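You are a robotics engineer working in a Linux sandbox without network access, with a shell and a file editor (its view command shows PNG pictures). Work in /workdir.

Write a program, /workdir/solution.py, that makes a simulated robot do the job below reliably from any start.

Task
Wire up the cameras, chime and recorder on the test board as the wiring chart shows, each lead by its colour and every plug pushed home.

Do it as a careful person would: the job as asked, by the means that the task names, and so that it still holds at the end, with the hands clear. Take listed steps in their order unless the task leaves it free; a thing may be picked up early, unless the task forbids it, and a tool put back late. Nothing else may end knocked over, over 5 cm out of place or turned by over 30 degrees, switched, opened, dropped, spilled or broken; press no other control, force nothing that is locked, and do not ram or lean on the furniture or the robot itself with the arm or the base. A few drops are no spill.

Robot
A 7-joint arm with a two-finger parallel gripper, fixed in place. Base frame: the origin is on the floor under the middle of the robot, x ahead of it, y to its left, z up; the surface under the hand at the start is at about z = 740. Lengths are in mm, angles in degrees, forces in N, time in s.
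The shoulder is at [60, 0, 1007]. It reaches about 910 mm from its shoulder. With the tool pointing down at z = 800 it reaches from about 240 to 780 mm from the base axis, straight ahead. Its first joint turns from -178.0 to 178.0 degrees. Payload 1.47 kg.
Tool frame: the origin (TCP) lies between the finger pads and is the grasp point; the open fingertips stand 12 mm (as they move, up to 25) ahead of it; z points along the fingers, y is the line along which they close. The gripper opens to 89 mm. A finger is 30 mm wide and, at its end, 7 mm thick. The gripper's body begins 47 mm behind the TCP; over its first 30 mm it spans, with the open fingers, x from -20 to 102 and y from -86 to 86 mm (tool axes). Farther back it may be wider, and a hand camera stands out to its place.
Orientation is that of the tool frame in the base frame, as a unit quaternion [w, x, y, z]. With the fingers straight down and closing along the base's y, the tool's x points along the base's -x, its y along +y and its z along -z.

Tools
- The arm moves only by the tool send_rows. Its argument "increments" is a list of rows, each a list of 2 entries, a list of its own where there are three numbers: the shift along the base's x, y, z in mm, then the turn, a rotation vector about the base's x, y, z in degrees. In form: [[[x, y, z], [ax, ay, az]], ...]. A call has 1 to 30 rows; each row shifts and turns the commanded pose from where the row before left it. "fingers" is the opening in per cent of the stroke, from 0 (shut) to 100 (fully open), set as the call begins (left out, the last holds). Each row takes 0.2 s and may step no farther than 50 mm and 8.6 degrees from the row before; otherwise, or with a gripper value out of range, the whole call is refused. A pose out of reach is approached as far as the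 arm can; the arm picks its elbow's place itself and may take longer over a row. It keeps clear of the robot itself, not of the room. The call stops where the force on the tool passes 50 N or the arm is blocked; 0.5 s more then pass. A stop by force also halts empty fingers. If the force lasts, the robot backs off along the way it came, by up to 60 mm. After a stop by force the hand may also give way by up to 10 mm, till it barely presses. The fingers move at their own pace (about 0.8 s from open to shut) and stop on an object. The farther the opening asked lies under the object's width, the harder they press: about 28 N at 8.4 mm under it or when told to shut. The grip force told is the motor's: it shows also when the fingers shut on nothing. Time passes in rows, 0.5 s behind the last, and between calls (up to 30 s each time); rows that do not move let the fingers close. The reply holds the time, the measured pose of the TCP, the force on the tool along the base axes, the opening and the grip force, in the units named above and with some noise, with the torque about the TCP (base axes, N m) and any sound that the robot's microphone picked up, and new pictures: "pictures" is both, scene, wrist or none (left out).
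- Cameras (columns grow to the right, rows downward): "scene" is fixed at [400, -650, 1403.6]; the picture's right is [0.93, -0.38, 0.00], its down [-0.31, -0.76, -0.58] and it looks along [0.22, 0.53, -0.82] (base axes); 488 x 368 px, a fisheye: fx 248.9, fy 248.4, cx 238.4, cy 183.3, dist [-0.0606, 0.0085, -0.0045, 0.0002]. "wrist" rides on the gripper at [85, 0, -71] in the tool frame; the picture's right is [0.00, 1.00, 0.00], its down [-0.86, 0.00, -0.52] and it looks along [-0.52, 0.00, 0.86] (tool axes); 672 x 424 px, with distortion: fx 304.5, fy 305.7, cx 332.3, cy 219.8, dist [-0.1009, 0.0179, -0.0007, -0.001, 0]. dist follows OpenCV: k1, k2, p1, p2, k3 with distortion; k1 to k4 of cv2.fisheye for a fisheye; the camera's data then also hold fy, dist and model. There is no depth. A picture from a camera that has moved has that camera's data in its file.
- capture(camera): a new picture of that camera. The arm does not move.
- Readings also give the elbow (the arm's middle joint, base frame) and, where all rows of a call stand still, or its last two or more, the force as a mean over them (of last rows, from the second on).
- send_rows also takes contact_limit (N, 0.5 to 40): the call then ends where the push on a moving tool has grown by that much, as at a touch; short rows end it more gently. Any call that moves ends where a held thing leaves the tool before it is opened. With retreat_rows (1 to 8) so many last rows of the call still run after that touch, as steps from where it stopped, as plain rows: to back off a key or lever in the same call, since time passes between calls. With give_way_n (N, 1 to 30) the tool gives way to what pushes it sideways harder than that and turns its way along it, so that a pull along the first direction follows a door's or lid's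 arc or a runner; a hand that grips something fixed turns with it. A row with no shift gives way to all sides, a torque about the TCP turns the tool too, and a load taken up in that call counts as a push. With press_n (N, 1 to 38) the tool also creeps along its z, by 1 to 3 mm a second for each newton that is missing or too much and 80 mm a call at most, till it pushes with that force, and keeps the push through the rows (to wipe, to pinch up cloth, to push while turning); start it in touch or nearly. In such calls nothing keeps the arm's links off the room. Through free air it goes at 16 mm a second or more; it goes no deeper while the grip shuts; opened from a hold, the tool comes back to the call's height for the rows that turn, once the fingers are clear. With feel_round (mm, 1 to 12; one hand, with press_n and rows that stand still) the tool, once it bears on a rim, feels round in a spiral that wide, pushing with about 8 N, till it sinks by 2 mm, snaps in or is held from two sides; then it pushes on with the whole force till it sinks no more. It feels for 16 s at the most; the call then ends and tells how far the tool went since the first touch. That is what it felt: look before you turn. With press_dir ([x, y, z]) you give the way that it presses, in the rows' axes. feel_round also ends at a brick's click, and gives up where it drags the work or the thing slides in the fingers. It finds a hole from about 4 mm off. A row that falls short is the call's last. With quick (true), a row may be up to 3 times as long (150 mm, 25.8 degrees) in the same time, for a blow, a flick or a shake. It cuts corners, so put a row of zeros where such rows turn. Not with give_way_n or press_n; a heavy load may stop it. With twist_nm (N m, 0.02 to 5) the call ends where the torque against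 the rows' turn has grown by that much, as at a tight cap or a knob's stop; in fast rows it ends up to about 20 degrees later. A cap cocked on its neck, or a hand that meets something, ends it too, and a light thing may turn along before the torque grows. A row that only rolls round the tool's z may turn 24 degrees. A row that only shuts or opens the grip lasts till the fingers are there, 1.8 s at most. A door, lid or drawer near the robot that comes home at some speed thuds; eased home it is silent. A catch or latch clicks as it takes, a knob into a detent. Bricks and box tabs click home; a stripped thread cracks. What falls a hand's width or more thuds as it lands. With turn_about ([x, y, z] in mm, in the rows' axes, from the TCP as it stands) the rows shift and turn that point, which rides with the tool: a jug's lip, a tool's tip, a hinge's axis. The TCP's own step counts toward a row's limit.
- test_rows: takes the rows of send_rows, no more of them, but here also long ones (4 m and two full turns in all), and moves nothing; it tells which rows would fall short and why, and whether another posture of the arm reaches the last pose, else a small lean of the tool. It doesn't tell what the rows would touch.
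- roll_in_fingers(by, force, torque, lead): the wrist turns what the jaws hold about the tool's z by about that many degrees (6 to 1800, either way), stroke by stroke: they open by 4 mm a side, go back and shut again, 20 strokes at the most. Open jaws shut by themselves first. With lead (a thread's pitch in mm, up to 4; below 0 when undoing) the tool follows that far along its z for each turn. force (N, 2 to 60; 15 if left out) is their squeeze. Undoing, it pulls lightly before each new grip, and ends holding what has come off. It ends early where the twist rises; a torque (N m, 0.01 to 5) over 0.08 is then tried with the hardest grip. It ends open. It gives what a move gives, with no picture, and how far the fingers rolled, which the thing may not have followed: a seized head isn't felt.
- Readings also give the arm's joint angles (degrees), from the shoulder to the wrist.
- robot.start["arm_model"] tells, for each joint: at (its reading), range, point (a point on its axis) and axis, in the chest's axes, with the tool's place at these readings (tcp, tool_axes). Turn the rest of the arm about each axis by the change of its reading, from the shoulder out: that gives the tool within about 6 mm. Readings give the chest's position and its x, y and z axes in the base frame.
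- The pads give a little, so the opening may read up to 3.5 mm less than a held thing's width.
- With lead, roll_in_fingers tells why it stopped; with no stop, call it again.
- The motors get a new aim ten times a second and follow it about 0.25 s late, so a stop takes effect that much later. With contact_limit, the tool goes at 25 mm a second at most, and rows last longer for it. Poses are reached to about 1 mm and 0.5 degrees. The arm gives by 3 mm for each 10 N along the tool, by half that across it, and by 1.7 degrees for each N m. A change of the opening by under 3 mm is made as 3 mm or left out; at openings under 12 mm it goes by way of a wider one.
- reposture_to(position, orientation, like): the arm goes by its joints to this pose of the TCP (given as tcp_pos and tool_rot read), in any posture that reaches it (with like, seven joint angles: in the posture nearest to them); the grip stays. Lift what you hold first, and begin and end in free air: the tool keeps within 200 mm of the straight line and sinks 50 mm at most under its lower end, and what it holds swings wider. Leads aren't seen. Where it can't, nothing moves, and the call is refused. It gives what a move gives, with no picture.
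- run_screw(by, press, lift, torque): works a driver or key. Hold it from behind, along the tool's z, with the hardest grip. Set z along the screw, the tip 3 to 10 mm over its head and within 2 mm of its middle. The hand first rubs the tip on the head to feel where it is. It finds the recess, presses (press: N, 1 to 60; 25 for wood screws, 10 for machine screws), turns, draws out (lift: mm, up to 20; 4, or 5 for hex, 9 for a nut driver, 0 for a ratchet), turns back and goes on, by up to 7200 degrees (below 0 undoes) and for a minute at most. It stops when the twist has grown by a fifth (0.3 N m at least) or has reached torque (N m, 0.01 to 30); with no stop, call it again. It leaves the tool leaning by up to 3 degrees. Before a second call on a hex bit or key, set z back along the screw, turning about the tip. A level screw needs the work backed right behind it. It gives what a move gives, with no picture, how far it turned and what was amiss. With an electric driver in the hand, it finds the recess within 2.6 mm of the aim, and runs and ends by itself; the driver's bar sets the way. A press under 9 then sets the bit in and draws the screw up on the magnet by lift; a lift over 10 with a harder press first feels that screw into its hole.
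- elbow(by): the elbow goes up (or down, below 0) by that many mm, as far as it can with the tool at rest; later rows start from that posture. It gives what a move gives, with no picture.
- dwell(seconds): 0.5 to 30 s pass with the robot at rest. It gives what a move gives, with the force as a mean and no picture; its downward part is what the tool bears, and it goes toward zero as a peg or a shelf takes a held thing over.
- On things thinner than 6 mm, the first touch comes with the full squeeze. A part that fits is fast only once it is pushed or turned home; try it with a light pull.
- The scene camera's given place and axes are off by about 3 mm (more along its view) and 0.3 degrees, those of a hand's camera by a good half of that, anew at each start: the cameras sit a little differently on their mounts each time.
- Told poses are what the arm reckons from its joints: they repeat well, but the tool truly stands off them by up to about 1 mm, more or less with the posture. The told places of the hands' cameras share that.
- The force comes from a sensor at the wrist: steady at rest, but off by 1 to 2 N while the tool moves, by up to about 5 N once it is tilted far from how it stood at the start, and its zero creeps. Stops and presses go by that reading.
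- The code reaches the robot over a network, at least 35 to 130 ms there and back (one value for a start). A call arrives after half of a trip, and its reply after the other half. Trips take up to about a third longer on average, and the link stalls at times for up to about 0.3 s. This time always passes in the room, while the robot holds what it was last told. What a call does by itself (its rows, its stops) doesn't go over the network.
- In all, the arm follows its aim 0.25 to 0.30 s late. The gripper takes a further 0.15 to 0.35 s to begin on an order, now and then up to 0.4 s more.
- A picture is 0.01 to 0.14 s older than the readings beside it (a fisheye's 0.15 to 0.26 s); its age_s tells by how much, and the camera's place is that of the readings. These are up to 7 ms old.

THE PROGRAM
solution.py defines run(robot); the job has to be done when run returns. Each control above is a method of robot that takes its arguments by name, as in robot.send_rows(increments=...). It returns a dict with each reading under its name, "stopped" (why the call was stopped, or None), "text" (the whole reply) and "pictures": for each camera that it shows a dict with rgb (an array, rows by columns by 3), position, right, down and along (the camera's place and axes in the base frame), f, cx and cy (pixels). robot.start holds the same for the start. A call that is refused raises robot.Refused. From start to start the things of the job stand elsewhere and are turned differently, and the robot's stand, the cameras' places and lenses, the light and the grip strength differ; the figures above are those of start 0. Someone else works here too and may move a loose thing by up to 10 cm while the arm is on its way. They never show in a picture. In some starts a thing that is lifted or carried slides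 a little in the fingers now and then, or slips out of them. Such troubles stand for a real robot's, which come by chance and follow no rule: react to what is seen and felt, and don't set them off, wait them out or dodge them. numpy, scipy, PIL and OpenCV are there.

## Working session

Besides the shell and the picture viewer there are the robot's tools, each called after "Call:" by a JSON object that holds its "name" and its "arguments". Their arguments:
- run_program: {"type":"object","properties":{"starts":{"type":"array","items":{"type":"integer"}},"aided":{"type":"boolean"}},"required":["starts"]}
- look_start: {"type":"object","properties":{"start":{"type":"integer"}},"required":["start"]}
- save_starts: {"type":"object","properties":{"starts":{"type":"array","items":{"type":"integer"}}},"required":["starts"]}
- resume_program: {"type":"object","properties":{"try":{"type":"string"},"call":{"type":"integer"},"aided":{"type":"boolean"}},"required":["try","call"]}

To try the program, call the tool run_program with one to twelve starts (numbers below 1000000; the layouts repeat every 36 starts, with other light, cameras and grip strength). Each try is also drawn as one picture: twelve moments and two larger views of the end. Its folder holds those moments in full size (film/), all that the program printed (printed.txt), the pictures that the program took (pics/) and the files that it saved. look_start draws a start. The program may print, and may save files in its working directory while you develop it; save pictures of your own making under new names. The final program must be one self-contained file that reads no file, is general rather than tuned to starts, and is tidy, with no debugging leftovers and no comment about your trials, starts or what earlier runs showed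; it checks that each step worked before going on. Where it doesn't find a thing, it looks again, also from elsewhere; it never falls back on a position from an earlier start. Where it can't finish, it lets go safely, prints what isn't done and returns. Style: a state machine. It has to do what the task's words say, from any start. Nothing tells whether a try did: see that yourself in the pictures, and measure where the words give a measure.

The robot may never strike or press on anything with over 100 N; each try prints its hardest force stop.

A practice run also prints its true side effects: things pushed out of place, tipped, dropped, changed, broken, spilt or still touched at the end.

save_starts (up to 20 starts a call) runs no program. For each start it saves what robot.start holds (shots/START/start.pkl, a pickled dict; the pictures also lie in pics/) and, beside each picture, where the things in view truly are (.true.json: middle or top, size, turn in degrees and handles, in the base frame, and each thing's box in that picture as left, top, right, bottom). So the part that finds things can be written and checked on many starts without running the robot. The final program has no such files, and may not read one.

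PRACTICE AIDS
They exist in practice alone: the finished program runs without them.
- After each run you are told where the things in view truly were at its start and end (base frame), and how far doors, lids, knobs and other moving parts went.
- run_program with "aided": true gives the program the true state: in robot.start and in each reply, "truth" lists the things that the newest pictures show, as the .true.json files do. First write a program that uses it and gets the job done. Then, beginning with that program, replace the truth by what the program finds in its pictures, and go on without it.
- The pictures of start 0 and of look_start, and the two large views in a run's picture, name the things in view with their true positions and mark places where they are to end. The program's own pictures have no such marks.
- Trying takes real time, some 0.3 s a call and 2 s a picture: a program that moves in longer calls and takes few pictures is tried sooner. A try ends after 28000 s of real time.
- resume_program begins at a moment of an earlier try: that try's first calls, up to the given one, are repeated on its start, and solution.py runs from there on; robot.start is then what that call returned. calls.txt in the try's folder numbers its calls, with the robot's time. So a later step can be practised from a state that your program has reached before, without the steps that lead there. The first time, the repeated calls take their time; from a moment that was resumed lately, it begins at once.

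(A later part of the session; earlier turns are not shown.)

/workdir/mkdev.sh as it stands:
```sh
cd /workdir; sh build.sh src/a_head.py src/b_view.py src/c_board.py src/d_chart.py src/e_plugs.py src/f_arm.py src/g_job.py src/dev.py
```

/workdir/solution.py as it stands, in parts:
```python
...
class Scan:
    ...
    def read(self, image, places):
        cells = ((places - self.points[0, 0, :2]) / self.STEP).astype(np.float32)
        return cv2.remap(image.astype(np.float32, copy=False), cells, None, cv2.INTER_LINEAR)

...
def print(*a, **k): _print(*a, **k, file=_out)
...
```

```bash
cd /workdir && cat src/a_head.py src/b_view.py src/c_board.py
```

```text
"""Wire up the test board: five coloured leads, ten plugs, as the wiring chart shows.

Board frame (mm): origin on the board's top, under the line of the sockets; u runs along that
line to the right, v into the sockets, z up.  The hand's attitude is given as a heading (where
the tool's x, and so a held plug's tip, points; 90 = into the sockets), a tilt and a roll.
"""
from collections import Counter, namedtuple
from enum import Enum, auto

import cv2
import numpy as np
from scipy.optimize import least_squares, minimize
from scipy.signal import find_peaks
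from scipy.spatial.transform import Rotation

# ---------------------------------------------------------------- the parts

Kind = namedtuple("Kind", "name width height nose body boot nose_width")
USB = Kind("USB", 16.0, 9.0, 9.0, 26.0, 8.0, 12.0)
SMALL = Kind("small USB", 13.0, 8.0, 6.5, 24.0, 8.0, 8.0)
ROUND = Kind("round", 11.0, 11.0, 9.5, 26.5, 8.0, 5.5)
NETWORK = Kind("network", 14.0, 12.0, 13.0, 24.0, 8.0, 11.5)

Socket = namedtuple("Socket", "name u kind hole tilt")      # tilt: lifts the camera over the device
SOCKETS = (
    Socket("peephole camera", -308.8, SMALL, (9.5, 4.0), 5),
    Socket("chime", -203.8, SMALL, (9.5, 4.0), 5),
    Socket("charger A", -103.8, USB, (13.0, 5.6), 3),
    Socket("charger B", -66.8, USB, (13.0, 5.6), 3),
    Socket("charger C", -29.9, USB, (13.0, 5.6), 3),
    Socket("recorder DC", 51.0, ROUND, (6.5, 6.5), 3),
    Socket("recorder CAM A", 99.0, NETWORK, (12.6, 9.0), 3),
    Socket("recorder CAM B", 143.05, NETWORK, (12.6, 9.0), 3),
    Socket("turret camera", 233.0, NETWORK, (12.6, 9.0), 12),
    Socket("bullet camera", 323.1, NETWORK, (12.6, 9.0), 12),
)
SOCKET_Z = 38.05
BOARD_Z = 748.0                          # rough height of the board's top in the base frame
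BOX_Z = 62.0                             # top of the charger and the recorder
CHARGER = (-127.5, -6.0, 0.0, 80.0)      # u from, u to, v from, v to
RECORDER = (27.5, 167.0, 0.0, 80.0)

FINGERTIP = 25.0                         # from the TCP to the edge of the nearly shut fingers
PAD = 15.0                               # half a finger's width
OPEN = 31                                # per cent: clears any plug, and fits between two
TILT = 12.0                              # for looking and pushing
CAMERA = np.array([85.0, 0.0, -71.0 - FINGERTIP])   # from the fingertips, tool axes
RIGHT, INWARD, UP = np.eye(3)
STILL = (np.zeros(3), np.zeros(3))


def about_z(degrees):
    return Rotation.from_euler("z", degrees, degrees=True).as_matrix()


def way(heading):
    return about_z(heading)[:, 0]


def azimuth(point):
    return np.degrees(np.arctan2(point[1], point[0]))


def attitude(heading, tilt, roll=0.0):
    """The tool's axes: fingers down, tipped toward the heading by tilt, rolled about it."""
    lean = Rotation.from_euler("ZXY", [heading, roll, -tilt], degrees=True).as_matrix()
    return lean @ np.diag([1.0, -1.0, -1.0])


def nearest_turn(angle, reference):
    return reference + (angle - reference + 180.0) % 360.0 - 180.0


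def peak(scores):
    """The highest score, its (column, row) to a fraction of a cell, and whether it is inside."""
    _, top, _, (i, j) = cv2.minMaxLoc(scores)
    if not (0 < i < scores.shape[1] - 1 and 0 < j < scores.shape[0] - 1):
        return top, np.array([i, j], float), False
    offsets = [(a - c) / (2 * min(a - 2 * b + c, -1e-9))
               for a, b, c in (scores[j, i - 1:i + 2], scores[j - 1:j + 2, i])]
    return top, np.array([i, j]) + offsets, True


# ---------------------------------------------------------------- pictures

class View:
    """A picture of the hand camera, with the camera's place in the base frame."""

    def __init__(self, picture):
        self.rgb = np.asarray(picture["rgb"])[..., :3].astype(np.float32)
        self.told_place = np.array(picture["position"], float)
        self.told_axes = np.array([picture["right"], picture["down"], picture["along"]], float).T
        self.lens = (picture["f"], picture["fy"], picture["cx"], picture["cy"], *picture["dist"][:4])
        self.correct(np.zeros(6))

    def correct(self, mount):
        """Allow for how the camera sits on its mount: a shift and a turn in its own axes."""
        self.place = self.told_place + self.told_axes @ mount[:3]
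        self.axes = self.told_axes @ Rotation.from_rotvec(mount[3:], degrees=True).as_matrix()

    def slopes(self, points):
        q = (points - self.place) @ self.axes
        depth = np.maximum(q[..., 2], 1.0)
        return q[..., 0] / depth, q[..., 1] / depth

    def project(self, points):
        fx, fy, cx, cy, k1, k2, p1, p2 = self.lens
        x, y = self.slopes(points)
        r2 = np.minimum(x * x + y * y, 4.0)
        gain = 1 + k1 * r2 + k2 * r2 * r2
        return np.stack([fx * (x * gain + 2 * p1 * x * y + p2 * (r2 + 2 * x * x)) + cx,
                         fy * (y * gain + p1 * (r2 + 2 * y * y) + 2 * p2 * x * y) + cy], -1)

    def sample(self, points):
        """The colours at a grid of points, and which of them are in view, clear of the fingers."""
        pixels = self.project(points).astype(np.float32)
        rows, columns = self.rgb.shape[:2]
        x, y = self.slopes(points)
        fingers = (y > 0.08) & (np.abs(x) < np.maximum(0.24, 1.2 * y)) | (y > 0.62)
        seen = ((pixels >= 0) & (pixels <= [columns - 1, rows - 1])).all(-1) & ~fingers
        colours = cv2.remap(self.rgb, pixels, None, cv2.INTER_CUBIC, borderMode=cv2.BORDER_REPLICATE)
        return np.clip(colours, 0, 255), seen

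    def aim(self, z):
        """Where the middle of the picture meets a level plane."""
        return self.place + self.axes[:, 2] * (z - self.place[2]) / self.axes[2, 2]


def grid(middle, across, down, half_across, half_down, step):
    """Points of a plane about its middle, as rows and columns."""
    n, m = int(round(half_across / step)), int(round(half_down / step))
    a, b = np.meshgrid(np.arange(-n, n + 1) * step, np.arange(-m, m + 1) * step)
    return middle + a[..., None] * across + b[..., None] * down


def disc(size):
    return cv2.getStructuringElement(cv2.MORPH_ELLIPSE, (size, size))


def ramp(values, low, high):
    return np.clip((values - low) / (high - low), 0.0, 1.0)


def blueness(colours):
    return np.log((colours[..., 2] + 10) / (colours[..., 0] + 10))


# ---------------------------------------------------------------- the board

class Board:
    """Where the board and its sockets are, and how the hand camera sits, from all sightings."""

    def __init__(self, origin, yaw):
        self.mount = np.zeros(6)
        self.felt = []                       # heights at which the fingers touched the board's top
        self.braced_yaw = None               # known once the board has been surveyed against the stand
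        self.place(origin, yaw)

    def place(self, origin, yaw):
        """Start afresh from a rough pose."""
        self.origin, self.yaw = np.array(origin, float), float(yaw)
        self.origin[2] += self.floor()
        self.offsets = np.zeros((len(SOCKETS), 3))

    @property
    def axes(self):
        return about_z(self.yaw)

    def to_base(self, points):
        return self.origin + np.asarray(points, float) @ self.axes.T

    def from_base(self, points):
        return (np.asarray(points, float) - self.origin) @ self.axes

    def socket(self, index):
        return self.offsets[index] + [SOCKETS[index].u, 0.0, SOCKET_Z]

    def floor(self):
        """The height of the board's top as lately felt: the arm's own error goes with its posture."""
        return np.median(self.felt[-5:]) - self.origin[2] if self.felt else 0.0

    def faces(self, view, index):
        """Whether a picture shows the place of a socket, and not too aslant."""
        middle = self.to_base(self.socket(index))
        across, inward, up = self.axes.T
        ray = middle - view.place
        near = 0.35 * np.linalg.norm(ray) < ray @ inward and np.linalg.norm(ray) < 330
        return near and view.sample(grid(middle, across, up, 9, 7, 1.0))[1].all()

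    def find_hole(self, view, index):
        """The middle of a socket's hole near where it should be, or None."""
        step, rim, reach = 0.25, 2.5, 12.0
        width, height = SOCKETS[index].hole
        middle = self.to_base(self.socket(index))
        across, _, up = self.axes.T
        plan = grid(np.zeros(2), *np.eye(2), width / 2 + rim, height / 2 + rim, step)
        if SOCKETS[index].kind is ROUND:
            outside = np.linalg.norm(plan, axis=-1) - width / 2
        else:
            outside = (np.abs(plan) - [width / 2, height / 2]).max(-1)
        face, _ = view.sample(grid(middle, across, up, width / 2 + rim + reach, height / 2 + rim + reach, step))
        scores = cv2.matchTemplate(face.mean(-1), np.tanh(outside / 0.7).astype(np.float32), cv2.TM_CCOEFF_NORMED)
        score, cell, inside = peak(scores)
        if score < 0.83 or not inside:
            return None
        du, dz = (cell - (np.array(scores.shape[::-1]) - 1) / 2) * step
        return middle + du * across + dz * up

    def misses(self, view, sockets):
        """How far from its place the hole lies, for each of these sockets that a picture faces."""
        holes = {index: self.find_hole(view, index) for index in sockets if self.faces(view, index)}
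        return [np.inf if hole is None else np.linalg.norm(self.from_base(hole) - self.socket(index))
                for index, hole in holes.items()]

    def adjust(self, views, sockets):
        """Fit the board's pose, its sockets and the camera's mount to the holes in these pictures;
        tells whether that went well."""
        sightings = []
        for view in views:
            holes = {index: self.find_hole(view, index) for index in sockets if self.faces(view, index)}
            pixels = {index: view.project(hole) for index, hole in holes.items() if hole is not None}
            if pixels:
                sightings.append((view, list(pixels), np.array(list(pixels.values()))))
        if len({index for _, indices, _ in sightings for index in indices}) <= len(sockets) / 2:
            return False
        first = self.braced_yaw is None
        expected = np.concatenate([self.origin + self.floor() * UP, [self.yaw if first else self.braced_yaw],
                                   self.mount, self.offsets.ravel()])
        loose = 1.0 if first else 0.2
        spread = np.concatenate([[8.0, 8.0, 0.2 if self.felt else 1.5], loose * np.array([0.7, 1.5, 1.5, 3.0, 0.2, 0.2, 0.2]),
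                                 np.full(self.offsets.size, 0.35)])

        def errors(x):
            self.origin, self.yaw, self.mount, self.offsets = x[:3], x[3], x[4:10], x[10:].reshape(-1, 3)
            holes = self.to_base([self.socket(index) for index in range(len(SOCKETS))])
            for view in views:
                view.correct(self.mount)
            return np.concatenate([view.project(holes[indices]) - pixels for view, indices, pixels in sightings])

        best = least_squares(lambda x: np.concatenate([errors(x).ravel() / 0.4, (x - expected) / spread]), expected,
                             loss="soft_l1", f_scale=2.0, x_scale="jac", max_nfev=30).x
        good = np.median(np.linalg.norm(errors(best), axis=1)) < 1.0
        if good:
            self.braced_yaw = self.yaw
        else:
            errors(expected)
        return good


def guess_board(view):
    """The best match for the charger's white and the recorder's pale blue top on the wood, as
    (score, origin, yaw)."""
    step, own = 4.0, np.array([20.0, 10.0, BOX_Z])
    u, v = np.moveaxis(grid(own[:2], *np.eye(2), 168, 88, step), -1, 0)
    model = sum(blue * ((u > u0) & (u < u1) & (v > v0) & (v < v1))
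                for blue, (u0, u1, v0, v1) in ((1.0, CHARGER), (1.5, RECORDER))).astype(np.float32)
    middle, guesses = view.aim(BOARD_Z + BOX_Z), []
    for yaw in azimuth(middle) - 90 + np.arange(-72, 73, 4):
        points = grid(middle, way(yaw), way(yaw + 90), 640, 560, step)
        colours, seen = view.sample(points)
        blue = np.clip(blueness(cv2.medianBlur(colours, 3)), -0.5, 0.35)
        blue[~seen | (colours.max(-1) < 60)] = np.median(blue[seen])
        _, score, _, (i, j) = cv2.minMaxLoc(cv2.matchTemplate(blue, model, cv2.TM_CCOEFF_NORMED))
        guesses.append((score, points[j + model.shape[0] // 2, i + model.shape[1] // 2] - about_z(yaw) @ own, yaw))
    return max(guesses, key=lambda guess: guess[0])


def find_board(view):
    """The board's origin and yaw, by the outlines of those two tops, or None."""
    score, origin, yaw = guess_board(view)
    rim, outward = [], []
    for u0, u1, v0, v1 in (RECORDER, CHARGER):
        corners = np.array([[u0, v0], [u1, v0], [u1, v1], [u0, v1], [u0, v0]])
        for a, b in zip(corners, corners[1:]):
            rim.append(np.linspace(a, b, 22)[1:-1])
            outward.append([np.array([b[1] - a[1], a[0] - b[0]]) / np.linalg.norm(b - a)])
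    rim, outward = np.array(rim), np.array(outward)

    def steps(pose, gap):
        """How much the colour changes across each of the eight edges."""
        sides = []
        for shift in (-gap, gap):
            flat = (rim + shift * outward) @ about_z(pose[2])[:2, :2].T + pose[:2]
            sides.append(np.log(view.sample(np.dstack([flat, np.full(flat.shape[:2], BOARD_Z + BOX_Z)]))[0] + 10))
        return np.minimum(np.linalg.norm(sides[0] - sides[1], axis=-1), 0.6).mean(1)

    pose = np.array([origin[0], origin[1], yaw])
    for gap in (5.0, 2.5):
        simplex = pose + np.vstack([np.zeros(3), np.diag([gap, gap, gap / 3])])
        pose = minimize(lambda p: -steps(p, gap).sum(), pose, method="Nelder-Mead",
                        options={"initial_simplex": simplex, "xatol": 0.1, "fatol": 1e-3}).x
    if score < 0.72 or np.sort(steps(pose, 3.0))[2:].mean() < 0.12:
        return None
    return np.array([pose[0], pose[1], BOARD_Z]), pose[2]
```

```bash
cd /workdir && cat src/d_chart.py src/e_plugs.py src/f_arm.py
```

```text
# ---------------------------------------------------------------- the chart

CHART_LEAN = 16.0
CHART_MIDDLE = np.array([0.0, 152.0, 237.0])     # of its diagram, with the board against its stand
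INKS = {"black": (0.15, 0.15, 0.17), "white": (0.8, 0.8, 0.8), "red": (0.78, 0.2, 0.2),
        "blue": (0.2, 0.38, 0.8), "yellow": (0.88, 0.78, 0.3)}      # as shares of the paper's colour


def read_chart(view, board):
    """The colour of the lead for each socket, or None.

    The diagram has a row of black terminals, in the order of the sockets; a line in the lead's
    colour leaves each of them downward.
    """
    down = -np.array([0.0, np.sin(np.radians(CHART_LEAN)), np.cos(np.radians(CHART_LEAN))])
    colours, _ = view.sample(board.to_base(grid(CHART_MIDDLE, RIGHT, down, 250, 70, 1.0)))
    shares = (colours + 1) / (cv2.blur(cv2.dilate(cv2.blur(colours, (5, 5)), disc(25)), (25, 25)) + 1)
    light = shares.max(-1)
    beside, above = cv2.blur(light, (3, 9)), cv2.blur(light, (9, 3))
    around = np.min([np.roll(beside, 10, 1), np.roll(beside, -10, 1), np.roll(above, 9, 0)], axis=0)
    terminal = cv2.dilate(around - cv2.blur(light, (9, 9)), np.ones((5, 1)))[:-25]
    rows = [(row, find_peaks(line, height=0.3, distance=12)[0]) for row, line in enumerate(terminal)]
    row, columns = max(rows, key=lambda found: terminal[found].sum())
    if len(columns) != len(SOCKETS):
        return None
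    lines = [shares[row + 17:row + 22, column - 1:column + 2].mean((0, 1)) for column in columns]
    wiring = [min(INKS, key=lambda colour: np.linalg.norm(line - INKS[colour])) for line in lines]
    return wiring if all(wiring.count(colour) == 2 for colour in INKS) else None


# ---------------------------------------------------------------- the leads

Plug = namedtuple("Plug", "kind middle heading score")      # middle: of its body, as (u, v)


def outline(kind, step):
    """Points about a plug's body as (along, across), how far each is of the lead's colour, and
    how much each counts: the body's top may glare, and the bare nose mirrors whatever is near."""
    plan = grid(np.zeros(2), *np.eye(2), 33, kind.width / 2 + 5, step)
    along, across = plan[..., 0], np.abs(plan[..., 1])
    half = kind.body / 2
    body = np.maximum(np.abs(along) - half, across - kind.width / 2)
    tail = np.maximum(along, across - np.where(along > -half - kind.boot, 3.0, 2.0))
    nose = (along > half + 1) & (along < half + kind.nose + 1) & (across < kind.nose_width / 2 + 1)
    return plan, ramp(np.minimum(body, tail), 0.7, -0.7), ~nose * np.where(body < -1.5, 0.3, 1.0)


def agreement(model, weight, correlate):
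    """The weighted correlation of a model with a likeness; a faint likeness scores low."""
    weight = weight / weight.sum()
    model = model - (model * weight).sum()
    spread = np.maximum(correlate(weight, 2) - correlate(weight, 1) ** 2, 0) + 0.1 ** 2
    return correlate(model * weight, 1) / np.sqrt(spread * (model ** 2 * weight).sum())


class Scan:
    """A picture laid flat on a level plane before the sockets, as likeness to each lead's colour."""

    STEP = 0.5

    def __init__(self, view, board, z):
        self.points = grid(np.array([0.0, -119.0, z]), RIGHT, INWARD, 416, 120, self.STEP)
        colours, self.seen = view.sample(board.to_base(self.points))
        if self.seen.any():
            colours[~self.seen] = np.median(colours[self.seen], axis=0)
        wood = cv2.medianBlur(colours[::4, ::4].astype(np.uint8), 25)
        wood = cv2.resize(wood, self.seen.shape[::-1]).astype(np.float32)
        red, green, blue = np.moveaxis(np.log((colours + 10) / (wood + 10)), -1, 0)
        grey = np.minimum(ramp(blue - red, 0.05, 0.3), ramp(blue - red, 0.9, 0.65))
        dark_line = cv2.morphologyEx(np.minimum(np.maximum(red, blue), 0), cv2.MORPH_BLACKHAT, disc(17))
        self.likeness = {
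            "red": ramp(red - green, 0.1, 0.6),
            "yellow": ramp(green - blue, 0.03, 0.27),
            "blue": ramp(blue - red, 0.45, 0.9),
            "white": np.minimum(grey, ramp(red, -0.2, 0.0)),
            "black": np.maximum(np.minimum(grey, ramp(green, -0.1, -0.5)), ramp(dark_line, 0.25, 0.55)),
        }
        for likeness in self.likeness.values():
            likeness[~self.seen] = 0

    def read(self, image, places):
        cells = ((places - self.points[0, 0, :2]) / self.STEP).astype(np.float32)
        return cv2.remap(image.astype(np.float32, copy=False), cells, None, cv2.INTER_LINEAR)

    def fit(self, colour, kind, middle, heading):
        """The plug of this colour and kind that best fits near a guess."""
        plan, model, weight = outline(kind, self.STEP)

        def score(pose):
            found = self.read(self.likeness[colour], pose[:2] + plan @ about_z(pose[2])[:2, :2].T)
            return agreement(model, weight, lambda kernel, power: (kernel * found ** power).sum())

        guess = np.append(middle, heading)
        best = minimize(lambda pose: -score(pose), guess, method="Nelder-Mead", options={
            "initial_simplex": guess + np.vstack([np.zeros(3), np.diag([2, 2, 5])]), "xatol": 0.1, "fatol": 1e-3})
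        return Plug(kind, best.x[:2], nearest_turn(best.x[2], 90), -best.fun)

    def plugs(self, colour, kinds):
        """The plugs of a lead that are in view, the clearest first."""
        step, headings = 1.5, np.arange(0, 360, 10)
        places = self.points[::3, ::3, :2]
        likeness = cv2.blur(self.likeness[colour], (3, 3))[::3, ::3]
        plan, model, weight = outline(SMALL, self.STEP)
        square = grid(np.zeros(2), *np.eye(2), 36, 36, step)
        scores = []
        for heading in headings:
            cells = ((square @ about_z(heading)[:2, :2] - plan[0, 0]) / self.STEP).astype(np.float32)
            turned = (cv2.remap(part, cells, None, cv2.INTER_LINEAR) for part in (model, weight))
            scores.append(agreement(*turned, lambda kernel, power: cv2.filter2D(
                likeness ** power, -1, kernel, borderType=cv2.BORDER_CONSTANT)))
        best, found = np.max(scores, axis=0), []
        for _ in range(4):
            _, top, _, (i, j) = cv2.minMaxLoc(best)
            if top < 0.45:
                break
            heading = headings[np.argmax([score[j, i] for score in scores])]
            best[np.linalg.norm(places - places[j, i], axis=-1) < 14] = 0
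            plug = max((self.fit(colour, kind, places[j, i], heading + turn) for kind in kinds for turn in (0, 180)),
                       key=lambda fitted: fitted.score)
            if plug.score > 0.6 and all(np.linalg.norm(plug.middle - other.middle) > 10 for other in found):
                found.append(plug)
        return sorted(found, key=lambda fitted: -fitted.score)

    def shows(self, plug):
        """Whether all of a plug is in view."""
        plan = outline(plug.kind, 3.0)[0]
        return self.read(self.seen, plug.middle + plan @ about_z(plug.heading)[:2, :2].T).mean() > 0.9

    def clutter(self):
        """Where some lead lies; thin lines and specks don't count."""
        marks = [cv2.erode((likeness > 0.8).astype(np.uint8), disc(3)) for likeness in self.likeness.values()]
        return np.max(marks, axis=0)

    def crowded(self, plug):
        """Whether a lead lies where the fingers would come down beside a plug."""
        plan = grid(np.array([plug.kind.body / 2 - 2.5 - PAD, 0.0]), *np.eye(2), PAD + 1, 22, self.STEP)
        beside = np.abs(plan[..., 1]) > plug.kind.width / 2 + 3
        clutter = self.read(self.clutter(), plug.middle + plan @ about_z(plug.heading)[:2, :2].T)
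        return clutter[beside].sum() * self.STEP ** 2 > 20

    def clear_spot(self, plug):
        """A place near a plug with room round it, well away from the devices and the board's edge."""
        places = self.points[..., :2]
        along, across = np.moveaxis((places - plug.middle) @ about_z(plug.heading)[:2, :2], -1, 0)
        own = (np.abs(along) < 45) & (np.abs(across) < plug.kind.width / 2 + 3)
        room = cv2.distanceTransform(((self.clutter() == 0) | own).astype(np.uint8), cv2.DIST_L2, 3) * self.STEP
        cost = 0.08 * np.hypot(along, across) - np.minimum(room, 28) + 10 * ~self.seen
        cost[(np.abs(places[..., 0]) > 340) | (places[..., 1] < -195) | (places[..., 1] > -75 - 45 * way(plug.heading)[1])] = np.inf
        return places[np.unravel_index(cost.argmin(), cost.shape)]


# ---------------------------------------------------------------- the arm

class Blocked(Exception):
    """A move through what should be free air was stopped."""


class Arm:
    """Moves the edge of the fingertips in the board's frame and keeps the last reply.

    Rows add to the commanded pose, and the arm settles a little off that pose each time, so
    moves start from a running estimate of the commanded pose and not from a single reading.
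    """

    def __init__(self, robot):
        self.robot, self.reply = robot, robot.start
        self.board = Board([0.0, 0.0, BOARD_Z], 0.0)
        self.heard = ""
        self.aim, self.aim_turn = self.measured()
        self.readings = 1

    def measured(self):
        w, x, y, z = self.reply["tool_rot"]
        return np.array(self.reply["tcp_pos"], float), Rotation.from_quat([x, y, z, w])

    def in_board(self, tcp, turn):
        """The fingertips' place and the angles; the joints tell the heading's whole turn."""
        axes = self.board.axes.T @ turn.as_matrix()
        heading, roll, pitch = Rotation.from_matrix(axes @ attitude(0, 0)).as_euler("ZXY", degrees=True)
        joints = self.reply["joint angles"]
        wound = joints[0] + joints[2] - joints[4] - joints[6] - self.board.yaw
        return (self.board.from_base(tcp) + FINGERTIP * axes[:, 2],
                np.array([nearest_turn(heading, wound), -pitch, roll]))

    @property
    def tip(self):
        return self.in_board(*self.measured())[0]

    @property
    def angles(self):
        return self.in_board(*self.measured())[1]

    @property
    def width(self):
        return self.reply["gripper_width"]

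    @property
    def force(self):
        return self.board.axes.T @ self.reply["wrist_force"]

    def increments(self, rows):
        return [[(self.board.axes @ part).tolist() for part in row] for row in rows]

    def send(self, rows, look=False, **options):
        """Run rows of (shift, turn); tells whether they ran to their end."""
        for key in ("press_dir", "turn_about"):
            if key in options:
                options[key] = (self.board.axes @ options[key]).tolist()
        if look:
            options["pictures"] = "wrist"
        increments = self.increments(rows)
        self.reply = self.robot.send_rows(increments=increments, **options)
        self.heard += self.reply["text"].partition("heard")[2].split("\n")[0]
        for shift, turn in increments:
            self.aim = self.aim + shift
            self.aim_turn = Rotation.from_rotvec(turn, degrees=True) * self.aim_turn
        tcp, turn = self.measured()
        astray = self.reply["stopped"] or "press_n" in options or np.linalg.norm(tcp - self.aim) > 4.0
        self.readings = 1 if astray else min(self.readings + 1, 8)
        self.aim = self.aim + (tcp - self.aim) / self.readings
        self.aim_turn = Rotation.from_rotvec((turn * self.aim_turn.inv()).as_rotvec() / self.readings) * self.aim_turn
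        return not self.reply["stopped"]

    def path(self, stops, step):
        """Rows that lead through the stops, each a place of the fingertips and its angles."""
        tip, angles = self.in_board(self.aim, self.aim_turn)
        rows, axes = [], attitude(*angles)
        tcp = tip - FINGERTIP * axes[:, 2]
        for goal, goal_angles in stops:
            shift = np.asarray(goal, float) - tip
            turn = np.append(goal_angles, 0.0)[:3] - angles
            count = 1 + int(max(np.linalg.norm(shift) / step, np.linalg.norm(turn) / 7.5))
            for _ in range(count):
                tip, angles = tip + shift / count, angles + turn / count
                new_axes = attitude(*angles)
                new_tcp = tip - FINGERTIP * new_axes[:, 2]
                rows.append((new_tcp - tcp, Rotation.from_matrix(new_axes @ axes.T).as_rotvec(degrees=True)))
                tcp, axes = new_tcp, new_axes
        return rows

    def move(self, *stops, step=40.0, look=False, **options):
        """Go through the stops in free air; with look, take a picture at the last."""
        rows = self.path(stops, step) + [STILL] * look
        for first in range(0, len(rows), 30):
            if not self.send(rows[first:first + 30], look=look and first + 30 >= len(rows), **options):
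                raise Blocked(self.reply["stopped"])
        return self.view() if look else None

    def slide(self, shift, step, **options):
        """A straight move without a turn; tells whether it ran to its end."""
        count = int(np.ceil(np.linalg.norm(shift) / step))
        return self.send([(np.asarray(shift, float) / count, np.zeros(3))] * count, **options)

    def press(self, force, ahead, rows, **options):
        """Press toward the devices; the rows move the point that lies so far ahead of the fingertips."""
        point = FINGERTIP * attitude(*self.angles)[:, 2] + ahead * INWARD
        self.send(rows, press_n=force, press_dir=INWARD, turn_about=point, **options)

    def fingers(self, opening):
        self.send([STILL] * 2, fingers=opening)

    def reaches(self, *stops):
        rows = self.increments(self.path(stops, 1e3)[:30])
        return "would fall short" not in self.robot.test_rows(increments=rows)["text"]

    def view(self):
        """The picture of the last reply, or a new one."""
        pictures = self.reply.get("pictures") or {}
        if "wrist" not in pictures:
            pictures = self.robot.capture(camera="wrist")["pictures"]
        view = View(pictures["wrist"])
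        view.correct(self.board.mount)
        return view


def under_camera(spot, heading, tilt, height):
    """The stop that has the fingertips at this height and the camera right over the spot."""
    tip = np.append(np.asarray(spot)[:2] - (attitude(heading, tilt) @ CAMERA)[:2], height)
    return tip, (heading, tilt)
```

```bash
cd /workdir && cat src/g_job.py
```

```text
# ---------------------------------------------------------------- the job

class State(Enum):
    FIND_BOARD = auto()
    BRACE = auto()
    READ_CHART = auto()
    SURVEY = auto()
    SEARCH = auto()
    HOVER = auto()
    GRASP = auto()
    NUDGE = auto()
    INSERT = auto()
    CHECK = auto()
    RESEAT = auto()
    LAY_DOWN = auto()
    RESIGHT = auto()
    RECOVER = auto()
    INSPECT = auto()
    FINISH = auto()
    DONE = auto()


MOST_VISITS = {State.FIND_BOARD: 8, State.HOVER: 80, State.INSPECT: 5, State.RECOVER: 15}
MOST_GRASPS = 8                          # for one socket
PUSHES = (10, 16, 20, 23, 26)            # N, one after the other till the plug snaps home
GIVE = 0.3                               # mm that the hand gives way for each N from the side
CABLE = 4.6                              # fingertips this high pass over a cable on the board
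RESCUE_TILT = 22.0                       # keeps the camera off the devices when a plug lies close before them
HOME_GAP = 1.8                           # a plug that stands out farther than this is not home

Hold = namedtuple("Hold", "tilt behind above")      # the fingertips, from the front and underside of a plug's body


def hold_at(tilt):
    """The pads end just short of the body's front, and their rear corners touch the board."""
    return Hold(tilt, 2.5 + PAD * np.cos(np.radians(tilt)), PAD * np.sin(np.radians(tilt)))


class Job:
    """Each state is the method of its name, which returns the next state."""

    def __init__(self, robot):
        self.robot, self.arm = robot, Arm(robot)
        self.board = self.arm.board
        self.surveyed = False                # the sockets' places are known
        self.confirmed = False               # and were looked at after the last grasp
        self.wiring = None                   # the lead's colour for each socket
        self.wired = set()                   # sockets whose plug is home
        self.loose = {colour: [] for colour in INKS}     # plugs last seen lying on the board
        self.grasps, self.reseats = Counter(), Counter()     # by socket
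        self.sweeps, self.hovers = Counter(), Counter()      # by colour, since its last grasp
        self.colour = self.plug = self.scan = None       # the lead in work, its plug, the look at that
        self.socket = self.hold = self.gap = None
        self.gripping = False

    def run(self):
        state, visits = State.FIND_BOARD, Counter()
        while state is not State.DONE:
            visits[state] += 1
            if visits[state] > MOST_VISITS.get(state, np.inf):
                state = State.FINISH
            try:
                state = getattr(self, state.name.lower())()
            except (Blocked, self.robot.Refused) as trouble:
                print(f"Stopped in {state.name}: {trouble}")
                state = State.DONE if state is State.FINISH else State.RECOVER
        if self.empty():
            print("Not done: no plug is home in", ", ".join(SOCKETS[index].name for index in self.empty()))
        else:
            print("All ten plugs are home.")

    def empty(self):
        return [index for index in range(len(SOCKETS)) if index not in self.wired]

    def wanted(self, colour):
        """The sockets that still wait for a plug of this lead."""
        return [index for index in self.empty() if self.wiring[index] == colour and self.grasps[index] < MOST_GRASPS]

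    def holding(self):
        return self.gripping and abs(self.arm.width - SOCKETS[self.socket].kind.width) < 1.6

    def let_go(self):
        self.gripping = False
        self.arm.fingers(OPEN)

    # ------------------------------------------------------------ the board and the chart

    def look_over(self):
        """Look at the board from above its middle and take its pose from that."""
        found = find_board(self.arm.move(under_camera([0, -70], 90, 31, 350), look=True))
        if found:
            self.board.place(*found)
        return bool(found)

    def find_board(self):
        """Look down from high up, at the likeliest bearing and then to both sides of it."""
        arm, board = self.arm, self.board
        self.surveyed = False
        bearing = azimuth(board.origin if board.origin[:2].any() else guess_board(arm.view())[1])
        for turn in (0, 35, -35, 70, -70, 15, -15):
            place = board.from_base(470 * way(bearing + turn) + (BOARD_Z + 380) * UP)
            found = find_board(arm.move((place, (bearing + turn - board.yaw, 36)), look=True, fingers=0))
            if found:
                board.place(*found)
                if self.look_over():
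                    return State.BRACE
        return State.FINISH

    def brace(self):
        """The board lies loose and would slide under a plug's push: ease it back till it bears
        on the chart's stand, at its middle and toward both ends."""
        arm, board, angles = self.arm, self.board, (90, TILT)
        for push, near in enumerate((-30, 230, -200)):
            u = min((SOCKETS[index].u for index in self.empty()), key=lambda place: abs(place - near))
            arm.move(([u, -45, 70], angles), ([u, -35, 20], angles), step=25, fingers=0)
            arm.slide(120 * INWARD, 4.01, contact_limit=22)
            arm.press(30, PAD, [STILL] * 8)
            face = arm.tip[1] + PAD
            arm.move((arm.tip - 30 * INWARD, angles), (arm.tip + [0, -45, 55], angles))
            if push == 0:
                board.origin = board.to_base(face * INWARD)
        return State.READ_CHART if self.look_over() else State.FIND_BOARD

    def read_chart(self):
        for stop in (([30, -130, 260], (180, 28, -38)), ([60, -150, 250], (180, 28, -38)),
                     ([10, -170, 280], (180, 31, -40))):
            if self.wiring is None:
                self.wiring = read_chart(self.arm.move(stop, look=True, fingers=0), self.board)
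        return State.SURVEY if self.wiring else State.FINISH

    def feel_floor(self, u):
        """Touch the board's top close before the devices, while no lead hangs there yet."""
        arm, angles = self.arm, (90, TILT)
        if not self.grasps:
            arm.move(([u, -45, 70], angles), ([u, -45, 14], angles), step=25, fingers=OPEN)
            if not arm.slide(-22 * UP, 2, contact_limit=3):
                self.board.felt.append(self.board.origin[2] + arm.tip[2] - hold_at(TILT).above)
            arm.move(([u, -60, 70], angles))

    def survey(self):
        """Sight the sockets' holes from both sides, which also tells how the camera sits."""
        views = []
        self.arm.move(([-205, -120, 150], (90, TILT)))
        for heading, stands in ((0, (-205, 35, 245)), (180, (235, 20, -225))):
            self.feel_floor(stands[0])
            views += [self.arm.move(([u, -120, 70], (heading, TILT)), look=True, fingers=OPEN) for u in stands]
        self.surveyed = self.confirmed = self.board.adjust(views, self.empty())
        self.loose = {colour: [] for colour in INKS}
        return State.SEARCH if self.surveyed else State.FIND_BOARD

    def resight(self):
        """After a mishap, make sure that the sockets are still where they were."""
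        u = min((SOCKETS[index].u for index in self.empty()), key=lambda place: abs(place - self.arm.tip[0]))
        misses = []
        for shift, heading in ((60, 180), (-60, 0)):
            view = self.arm.move(([u + shift, -120, 70], (heading, TILT)), look=True, fingers=OPEN)
            misses += [miss for miss in self.board.misses(view, self.empty()) if miss < np.inf]
        self.confirmed = bool(misses) and np.median(misses) < 2.0
        return State.SEARCH if self.confirmed else State.FIND_BOARD

    # ------------------------------------------------------------ finding a plug

    def note_plugs(self, view, colours):
        """Bring the list of loose plugs up to date with a picture."""
        scan, camera = Scan(view, self.board, 5.0), self.board.from_base(view.place)
        seats = [self.board.socket(index) - 13 * INWARD for index in self.wired]
        taken = [(camera + (seat - camera) * (camera[2] - 5.0) / (camera[2] - seat[2]))[:2] for seat in seats]
        for colour in colours:
            kinds = {socket.kind for socket, its in zip(SOCKETS, self.wiring) if its == colour}
            found = [plug for plug in scan.plugs(colour, kinds)
                     if scan.shows(plug) and all(np.linalg.norm(plug.middle - place) > 18 for place in taken)]
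            self.loose[colour] = found + [plug for plug in self.loose[colour] if not scan.shows(plug)]
        return scan

    def sweep(self, colours):
        """Look along the whole board for the plugs of these leads, from other places each time."""
        stops = [(-330, 180), (-200, 180), (-70, 180), (100, 0), (230, 0), (345, 0)]
        shift = 35 * self.sweeps[self.colour]
        for u, heading in stops if self.arm.tip[0] < 0 else stops[::-1]:
            spot = [u - np.sign(u) * shift, -125]
            self.note_plugs(self.arm.move(under_camera(spot, heading, TILT, 170 - shift), look=True), colours)

    def choose(self, colours):
        """The plug to take next.  A lead is finished before another is begun, the power leads come
        first, and plugs near the devices go before those that their cables would come to lie on."""
        plugs = [(colour, plug) for colour in colours for plug in self.loose[colour]]
        return max(plugs, key=lambda pair: (pair[0] == self.colour, pair[1].score > 0.78,
                                            pair[1].kind is not NETWORK, pair[1].middle[1]))

    def search(self):
        colours = [colour for colour in INKS if self.wanted(colour) and (self.loose[colour] or self.sweeps[colour] < 3)]
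        if not colours:
            return State.INSPECT
        unseen = [colour for colour in colours if not self.loose[colour]]
        if unseen:
            self.sweep(colours)
            self.sweeps.update(unseen)
            return State.SEARCH
        self.colour, self.plug = self.choose(colours)
        return State.HOVER

    def socket_for(self, plug):
        return next((index for index in self.wanted(self.colour) if SOCKETS[index].kind is plug.kind), None)

    def hover(self):
        """Look at the plug from right above it; the holes in the picture show if the board stayed."""
        guess = self.plug
        tip, angles = under_camera(guess.middle, np.clip(guess.heading, 0, 180), TILT, 60)
        tip[1] = min(tip[1], -55)
        view = self.arm.move((tip, angles), look=True, fingers=OPEN)
        if not self.confirmed and min(self.board.misses(view, self.empty()), default=0) > 3.0:
            return State.RESIGHT
        self.loose[self.colour] = [plug for plug in self.loose[self.colour] if plug is not guess]
        self.scan = self.note_plugs(view, [self.colour])
        self.hovers[self.colour] += 1
        clear_enough = 0.78 - 0.03 * self.hovers[self.colour]
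        for plug in list(self.loose[self.colour]):
            if np.linalg.norm(plug.middle - guess.middle) < 14:
                self.loose[self.colour] = [other for other in self.loose[self.colour] if other is not plug]
                socket = self.socket_for(plug)
                if socket is not None and plug.score > (0.8 if plug.middle[1] > -35 else clear_enough):
                    self.plug, self.socket = plug, socket
                    return State.GRASP
        return State.SEARCH

    # ------------------------------------------------------------ taking a plug

    def seat(self, hold):
        """Where the fingertips are when the plug that they hold is home."""
        u, v, _ = self.board.socket(self.socket)
        height = self.board.floor() + SOCKET_Z - SOCKETS[self.socket].kind.height / 2
        return np.array([u, v - hold.behind, height + hold.above])

    def best_hold(self):
        """The most upright hold, which has the most of the pads on the plug, that reaches the socket."""
        for tilt in range(SOCKETS[self.socket].tilt, 23):
            if self.arm.reaches((self.seat(hold_at(tilt)) + 10 * INWARD, (90, tilt))):
                break
        return hold_at(tilt)

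    def rise(self):
        self.arm.move((np.append(self.arm.tip[:2], 60), self.arm.angles), step=25)

    def grasp(self):
        """Set the fingers down on the board beside the plug, so that its height in them is known.
        Where a cable lies there they stay above it, and a plug held too weakly is only moved."""
        arm, board, plug = self.arm, self.board, self.plug
        self.grasps[self.socket] += 1
        self.sweeps[self.colour] = self.hovers[self.colour] = 0
        self.confirmed = False
        ahead = way(plug.heading)
        cramped = plug.middle[1] + 105 * ahead[1] + 45 * abs(ahead[0]) > 0
        crowded = not cramped and self.scan.crowded(plug)
        hold = hold_at(RESCUE_TILT) if cramped else self.best_hold()
        weak_when_high = plug.kind in (SMALL, ROUND) or hold.tilt > TILT
        if crowded and weak_when_high:
            hold = hold_at(3)
        angles = (plug.heading, hold.tilt)
        tip = np.append(plug.middle, board.floor() + hold.above) + (plug.kind.body / 2 - hold.behind) * ahead
        arm.move((np.append(tip[:2], 60), angles))
        arm.move((tip + 15 * UP, angles), step=5, contact_limit=6)
        touched = not arm.slide((CABLE - 15 if crowded else -27) * UP, 2, contact_limit=3)
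        high = arm.tip[2] - tip[2]
        if high > CABLE + 2:
            self.rise()
            return State.NUDGE
        if touched and abs(high) < 1.9:
            board.felt.append(board.origin[2] + arm.tip[2] - hold.above)
        elif high > 0:
            if touched:
                arm.slide(1.0 * UP, 1)
            hold = hold._replace(above=arm.tip[2] - board.floor())
        self.hold, self.gripping = hold, True
        arm.fingers(0)
        if self.holding():
            arm.move((arm.tip + 45 * UP, angles), step=15)
        if not self.holding():
            return State.RECOVER
        return State.LAY_DOWN if cramped or high > 1.9 and weak_when_high else State.INSERT

    def nudge(self):
        """Push a plug back by its nose, out from beside whatever keeps the fingers off the board."""
        arm, plug = self.arm, self.plug
        ahead, angles = way(plug.heading), (plug.heading, 3)
        front = np.append(plug.middle, self.board.floor() + 6) + (plug.kind.body / 2 + plug.kind.nose + PAD + 6) * ahead
        if front[1] + 105 * ahead[1] + 45 * abs(ahead[0]) < 0:
            arm.move((np.append(front[:2], 60), angles), (front + 15 * UP, angles), step=25, fingers=0)
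            if arm.slide(-15 * UP, 2, contact_limit=3):
                arm.slide(-45 * ahead, 4, contact_limit=5)
            self.rise()
        self.loose[self.colour].append(plug)
        return State.SEARCH

    def lay_down(self):
        """Put the held plug on a clear patch of the board, to take it anew."""
        arm, plug = self.arm, self.plug
        spot, angles = self.scan.clear_spot(plug), (plug.heading, self.hold.tilt)
        tip = np.append(spot, 45) + (plug.kind.body / 2 - self.hold.behind) * way(plug.heading)
        arm.move((tip, angles), (tip - 20 * UP, angles), step=20)
        arm.slide(-30 * UP, 2, contact_limit=3)
        self.let_go()
        self.rise()
        self.loose[self.colour].append(plug._replace(middle=spot))
        return State.RESIGHT

    # ------------------------------------------------------------ plugging in

    def push(self, feel):
        """Press the plug into its socket, harder step by step, and each time give way to what
        pushed it aside or tipped it.  Tells whether it snapped home."""
        arm, nose = self.arm, SOCKETS[self.socket].kind.nose
        ahead, rim, unloaded = self.hold.behind + nose, self.seat(self.hold)[1] - nose, arm.force

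        def press(force):
            shift = np.clip(GIVE * (arm.force - unloaded) * [1, 0, 1], -2.5, 2.5)
            turn = (self.hold.tilt - arm.angles[1]) * RIGHT
            arm.press(force, ahead, [(shift / 2, turn / 2)] * 2 + [STILL] * 3)

        arm.heard = ""
        if feel:
            arm.press(20, ahead, [STILL] * 3, feel_round=4)
        for force in PUSHES:
            missed = force > PUSHES[1] and arm.tip[1] < rim + 1.0
            if "snap" in arm.heard or missed or not self.holding():
                break
            press(force)
        press(1)
        press(1)
        return "snap" in arm.heard

    def insert(self):
        """Aim the plug at its socket; if it doesn't go home, draw back and feel for the hole."""
        arm, seat, angles = self.arm, self.seat(self.hold), (90, self.hold.tilt)
        before = seat - (SOCKETS[self.socket].kind.nose + 3) * INWARD
        arm.move(([seat[0], -100, seat[2] + 10], angles), step=25)
        for feel in (False, True):
            arm.move((before - 9 * INWARD, angles), (before, angles), step=5, contact_limit=8)
            if self.push(feel):
                self.let_go()
                return State.CHECK
            arm.slide((before[1] - 12 - arm.tip[1]) * INWARD, 5)
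            if not self.holding():
                break
        return State.RECOVER

    def standing_out(self, view, index):
        """How far the plug in a socket stands out from home, or None if none is seen in it."""
        kind = SOCKETS[index].kind
        home = self.board.socket(index)[:2] - [0, kind.body / 2]
        plug = Scan(view, self.board, SOCKET_Z).fit(self.wiring[index], kind, home, 90)
        aside, gap = home - plug.middle
        return gap if plug.score > 0.62 and abs(aside) < 4 and abs(plug.heading - 90) < 8 and gap < kind.nose else None

    def check(self):
        """With the hand off the plug, see from above that it sits against the device."""
        arm, u = self.arm, SOCKETS[self.socket].u
        if arm.tip[2] < 55:
            arm.move((arm.tip + [0, -5, 40], arm.angles))
        for shift in (0, -15, 15):
            self.gap = self.standing_out(arm.move(under_camera([u + shift, -22], 90, TILT, 75), look=True), self.socket)
            if self.gap is not None:
                break
        if self.gap is not None and self.gap < HOME_GAP:
            self.wired.add(self.socket)
            return State.SEARCH
        self.wired.discard(self.socket)
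        return State.RESEAT if self.gap is not None and self.reseats[self.socket] < 2 else State.RESIGHT

    def reseat(self):
        """Take hold of a plug that stands out of its socket and push it in."""
        arm = self.arm
        self.reseats[self.socket] += 1
        self.hold = self.best_hold()
        tip, angles = self.seat(self.hold) - self.gap * INWARD, (90, self.hold.tilt)
        arm.move((tip + 35 * UP, angles), fingers=OPEN)
        arm.move((tip, angles), step=5, contact_limit=4)
        arm.fingers(0)
        self.gripping = True
        self.push(feel=False)
        self.let_go()
        return State.CHECK

    def recover(self):
        """Draw back from whatever stopped the hand."""
        arm = self.arm
        if not self.holding():
            self.let_go()
        if arm.tip[1] > -50 and 15 < arm.tip[2] < 130:
            arm.slide(-25 * INWARD, 8)
        if arm.tip[2] < 60:
            arm.slide((61 - arm.tip[2]) * UP, 10)
        if self.holding():
            return State.LAY_DOWN
        return State.RESIGHT if self.surveyed and self.empty() else State.FIND_BOARD if self.empty() else State.INSPECT

    # ------------------------------------------------------------ the end

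    def inspect(self):
        """Look along the sockets once more: later work may have tugged at a lead."""
        stands = np.array([278, 120, -50, -255])
        for stand in stands:
            view = self.arm.move(under_camera([stand, -22], 90, TILT, 75), look=True)
            for index in sorted(self.wired):
                if stands[np.abs(stands - SOCKETS[index].u).argmin()] == stand:
                    gap = self.standing_out(view, index)
                    if gap is None or gap > HOME_GAP:
                        self.socket = index
                        return State.CHECK
        return State.FINISH

    def finish(self):
        """Leave nothing in the fingers and take the hand well clear."""
        if self.holding():
            self.lay_down()
        self.let_go()
        tip = self.arm.tip
        if tip[2] < 250:
            self.arm.move((np.append(tip[:2], max(tip[2], 90)), self.arm.angles), ([0, -140, 260], (90, TILT)))
        return State.DONE
```

```bash
cd /workdir && cat src/dev.py src/h_run.py build.sh; cat tmp/variants018.py; cat ps.py; cat lg.sh sh.py; ls runs | tail -30
```

```text
# ======== DEV ========
import pickle, sys
np.set_printoptions(precision=2, suppress=True, linewidth=200)
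_out = open('dev.txt', 'w', buffering=1); _print = print
def print(*a, **k): _print(*a, **k, file=_out)
class Spy:
    def __init__(s, robot):
        s.rb, s.start, s.Refused, s.log, s.n, s.job = robot, robot.start, robot.Refused, [], 0, None
        s.note('start', robot.start, {})
    def note(s, name, r, kw):
        f = sys._getframe(2); tag = []
        while f and f.f_code.co_name != 'run':
            if f.f_code.co_name not in ('send', 'move', 'slide', 'call', 'fingers', 'view'): tag.append(f'{f.f_code.co_name}:{f.f_lineno}')
            f = f.f_back
        e = {k: v for k, v in r.items() if k not in ('pictures', 'arm_model')}
        e.update(n=s.n, call=name, tag=tag, kw={k: v for k, v in kw.items() if k != 'increments'}, pic=list((r.get('pictures') or {})))
        if s.job is not None and getattr(s.job, 'arm', None):
            b = s.job.arm.board; e['board'] = (b.origin.copy(), b.yaw, b.mount.copy(), b.offsets.copy())
            e['lead'] = (s.job.colour, s.job.socket)
            if 'tcp_pos' in r:
                w, x, y, z = r['tool_rot']; R = b.axes.T @ Rotation.from_quat([x, y, z, w]).as_matrix()
                h, ro, p = Rotation.from_matrix(R @ np.diag([1., -1, -1])).as_euler('ZXY', degrees=True)
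                extra = [l.replace('the force on the tool changed by as much as was asked','LIM').replace('stopped in ','')[:110] for l in r['text'].split('\n') if l and not l.startswith(('time', 'tcp_pos', 'tool_rot', 'wrist_', 'gripper_w', 'grip_f', 'joint', 'elbow', 'chest', 'mean', 'pictur'))]
                print(f"#{s.n} t{r['time']:.0f} {tag[0] if tag else ''} F{np.round(b.from_base(r['tcp_pos']) + 25 * R[:, 2], 1).tolist()} A{np.round([h % 360, -p, ro], 1).tolist()} w{r['gripper_width']} f{np.round(b.axes.T @ r['wrist_force']).astype(int).tolist()} j{np.round(r['joint angles'][3:]).astype(int).tolist()}{' PIC' if e['pic'] else ''}", *extra)
        s.log.append(e); s.n += 1
        if e['pic']: s.dump()
    def dump(s): pickle.dump(s.log, open('log.pkl', 'wb'))
    def __getattr__(s, name):
        def call(**kw):
            r = getattr(s.rb, name)(**kw); s.note(name, r, kw); return r
        return call
import os, time, traceback
START = int(os.getcwd().split('start')[-1].split('/')[0].split('_')[0]) if 'start' in os.getcwd() else 0
class DevJob(Job):
    pass
try: exec(open('/workdir/src/variants.py').read())
except FileNotFoundError: pass
def _wrap(name):
    inner = getattr(DevJob, name)
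    def f(self):
        t = time.process_time(); nxt = inner(self)
        print(f"== {name} -> {nxt.name} {self.colour} s{self.socket} gap={None if self.gap is None else round(self.gap,1)} plug={self.plug and (self.plug.kind.name, self.plug.middle.round(1).tolist(), round(self.plug.heading,1), round(self.plug.score,2))} tilt={self.hold and self.hold.tilt} cpu{time.process_time()-t:.1f}")
        self.trace.append(name)
        return nxt
    setattr(DevJob, name, f)
for _s in State:
    if _s is not State.DONE: _wrap(_s.name.lower())
def run(robot):
    spy = Spy(robot); job = DevJob(spy); spy.job = job; job.trace = []
    try: job.run()
    except Exception: print(traceback.format_exc()); _print(traceback.format_exc()[-300:])
    finally:
        spy.dump(); c = Counter(job.trace)
        _print('wired', len(job.wired), {k: c[k] for k in ('find_board', 'hover', 'grasp', 'lay_down', 'reseat', 'resight', 'recover')})
def run(robot):
    Job(robot).run()
cd /workdir; cat "$@" > solution.py; python -c "import ast;ast.parse(open('solution.py').read())"
ORDERS = {
 0: [('blue',0,6),('blue',0,9),('yellow',0,7),('yellow',0,8)],
 1: [('blue',0,6),('blue',0,9),('yellow',0,8),('yellow',0,7)],
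 2: [('blue',0,9),('blue',0,6),('yellow',0,8),('yellow',0,7)],   # with dressing
 3: [('blue',1,9),('blue',0,6),('yellow',0,8),('yellow',0,7)],
 4: [('yellow',0,7),('yellow',0,8),('blue',0,6),('blue',0,9)],
 5: [('blue',1,6),('blue',0,9),('yellow',0,7),('yellow',0,8)],
}
STARTS = [0, 2, 4, 10, 16, 32, 36, 38, 40, 52, 68, 46]
IDX = STARTS.index(START); ORDER, PUSH = IDX % 6, (IDX + IDX // 6) % 3
print('VARIANT order', ORDER, 'push', PUSH); _print('order', ORDER, 'push', PUSH)
class DevJob(Job):
    def step(self):
        return next((s for s in ORDERS[ORDER] if s[2] not in self.wired and self.grasps[s[2]] < 2), None)
    def wanted(self, colour):
        return [i for i in Job.wanted(self, colour) if self.grasps[i] < 2]
    def choose(self, colours):
        rest = [c for c in colours if c not in ('blue', 'yellow')]
        s = self.step()
        if rest or s is None or not self.loose[s[0]]: return Job.choose(self, rest or colours)
        ps = sorted([p for p in self.loose[s[0]] if p.score > 0.78] or self.loose[s[0]], key=lambda p: -p.middle[1])
        return s[0], ps[min(s[1], len(ps) - 1)]
    def socket_for(self, plug):
        s = self.step()
        if plug.kind is NETWORK and s and s[0] == self.colour: return s[2]
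        return Job.socket_for(self, plug)
    def insert(self):
        if ORDER == 2 and self.socket == 6:
            self.arm.move(([-10, -75, 45], (135, self.hold.tilt)), step=25)
        return Job.insert(self)
    def push(self, attempt):
        arm = self.arm
        if attempt: return Job.push(self, attempt)
        arm.heard = ""
        tip = (self.hold.behind + SOCKETS[self.socket].kind.nose) * INWARD
        about = lambda: FINGERTIP * attitude(*arm.angles)[:, 2] + tip
        arm.press(11, tip, feel_round=3)
        for force in (20, 24, 27):
            if "snap" in arm.heard: break
            if PUSH == 0:
                arm.press(force, tip, rows=4)
                for _ in range(2):
                    if "snap" in arm.heard: break
                    side = self.board.axes.T @ arm.reply["wrist_force"] * [1, 0, 1]
                    turn = (self.hold.tilt - arm.angles[1]) * RIGHT
                    arm.send([(0.125 * side, turn / 2)] * 2 + [STILL] * 3, press_n=force, press_dir=INWARD, turn_about=about())
            elif PUSH == 1:
                arm.slide(24 * INWARD, 2, contact_limit=force + 2, give_way_n=2.5, turn_about=about())
            else:
                arm.press(force, tip, rows=8, give_way_n=2.5)
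        if not arm.reply["stopped"]: arm.press(1, tip, rows=3)
        return "snap" in arm.heard
"""push statistics of a batch"""
import sys,glob
from dv import *
for d in sorted(glob.glob(f'/workdir/runs/{sys.argv[1]}_*'),key=lambda d:int(d.split('start')[-1])):
    log=pickle.load(open(d+'/log.pkl','rb'));out=[];cur=None
    for e in log:
        tags=[t.split(':')[0] for t in e['tag']]
        if 'tcp_pos' not in e or 'board' not in e: continue
        b=board_of(e)
        if tags[:1]==['grasp'] and e['kw'].get('contact_limit')==3:
            F,R=tool_of(e,b);t=np.degrees(np.arccos(-R[2,2]));T=F[2]-15*np.sin(np.radians(t))
            out.append(f" s{e['lead'][1]}"+(f"(T{T:.1f})" if abs(T)>1 else '')+':')
        if 'push' in tags and ('press_n' in e['kw'] or e['kw'].get('contact_limit',0)>12):
            out.append('+' if 'snap' in e['text'] else '-')
    print(os.path.basename(d)[4:].ljust(9),''.join(out))
# lg.sh run from to : log lines between two call numbers
awk -v a=$2 -v b=$3 '/^#/{n=substr($1,2)+0} n>=a&&n<=b' /workdir/runs/$1/dev.txt | sed -E 's/np.float64//g; s/; the commanded.*//; s/ j\[[^]]*\]//; s/ cpu.*//; s/the tool went since the first touch:/went/; s/it sank and.*/sank/; s/ +/ /g' | cut -c1-150
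"""sh.py RUN n n n ... : montage of the wrist pictures of these call numbers"""
import sys,subprocess
from dv import *
run=sys.argv[1];es,log=entries(run);d={e['n']:e['file'] for e in es}
cols=int(os.environ.get('C',2));sc=os.environ.get('S','1');crop=os.environ.get('X','')
subprocess.run(['python','mk.py','tmp/a.png',str(cols),sc]+[d[int(n)]+(('@'+crop) if crop else '') for n in sys.argv[2:]])
013_start32
013_start38
013_start4
013_start7
017_start0
017_start10
017_start16
017_start2
017_start22
017_start24
017_start25
017_start3
017_start32
017_start34
017_start35
017_start4
018_start0
018_start10
018_start16
018_start2
018_start32
018_start36
018_start38
018_start4
018_start40
018_start46
018_start52
018_start68
019_start0
020_start0
```

```bash
cd /workdir && sh mkdev.sh && python -c "import pyflakes" 2>&1; python - <<'E'
import ast,sys
src=open('/workdir/solution.py').read()
compile(src,'s','exec')
print(len(src.split('\n')))
E
```

```text
Traceback (most recent call last):
  File "<string>", line 1, in <module>
    import pyflakes
ModuleNotFoundError: No module named 'pyflakes'
1055
```

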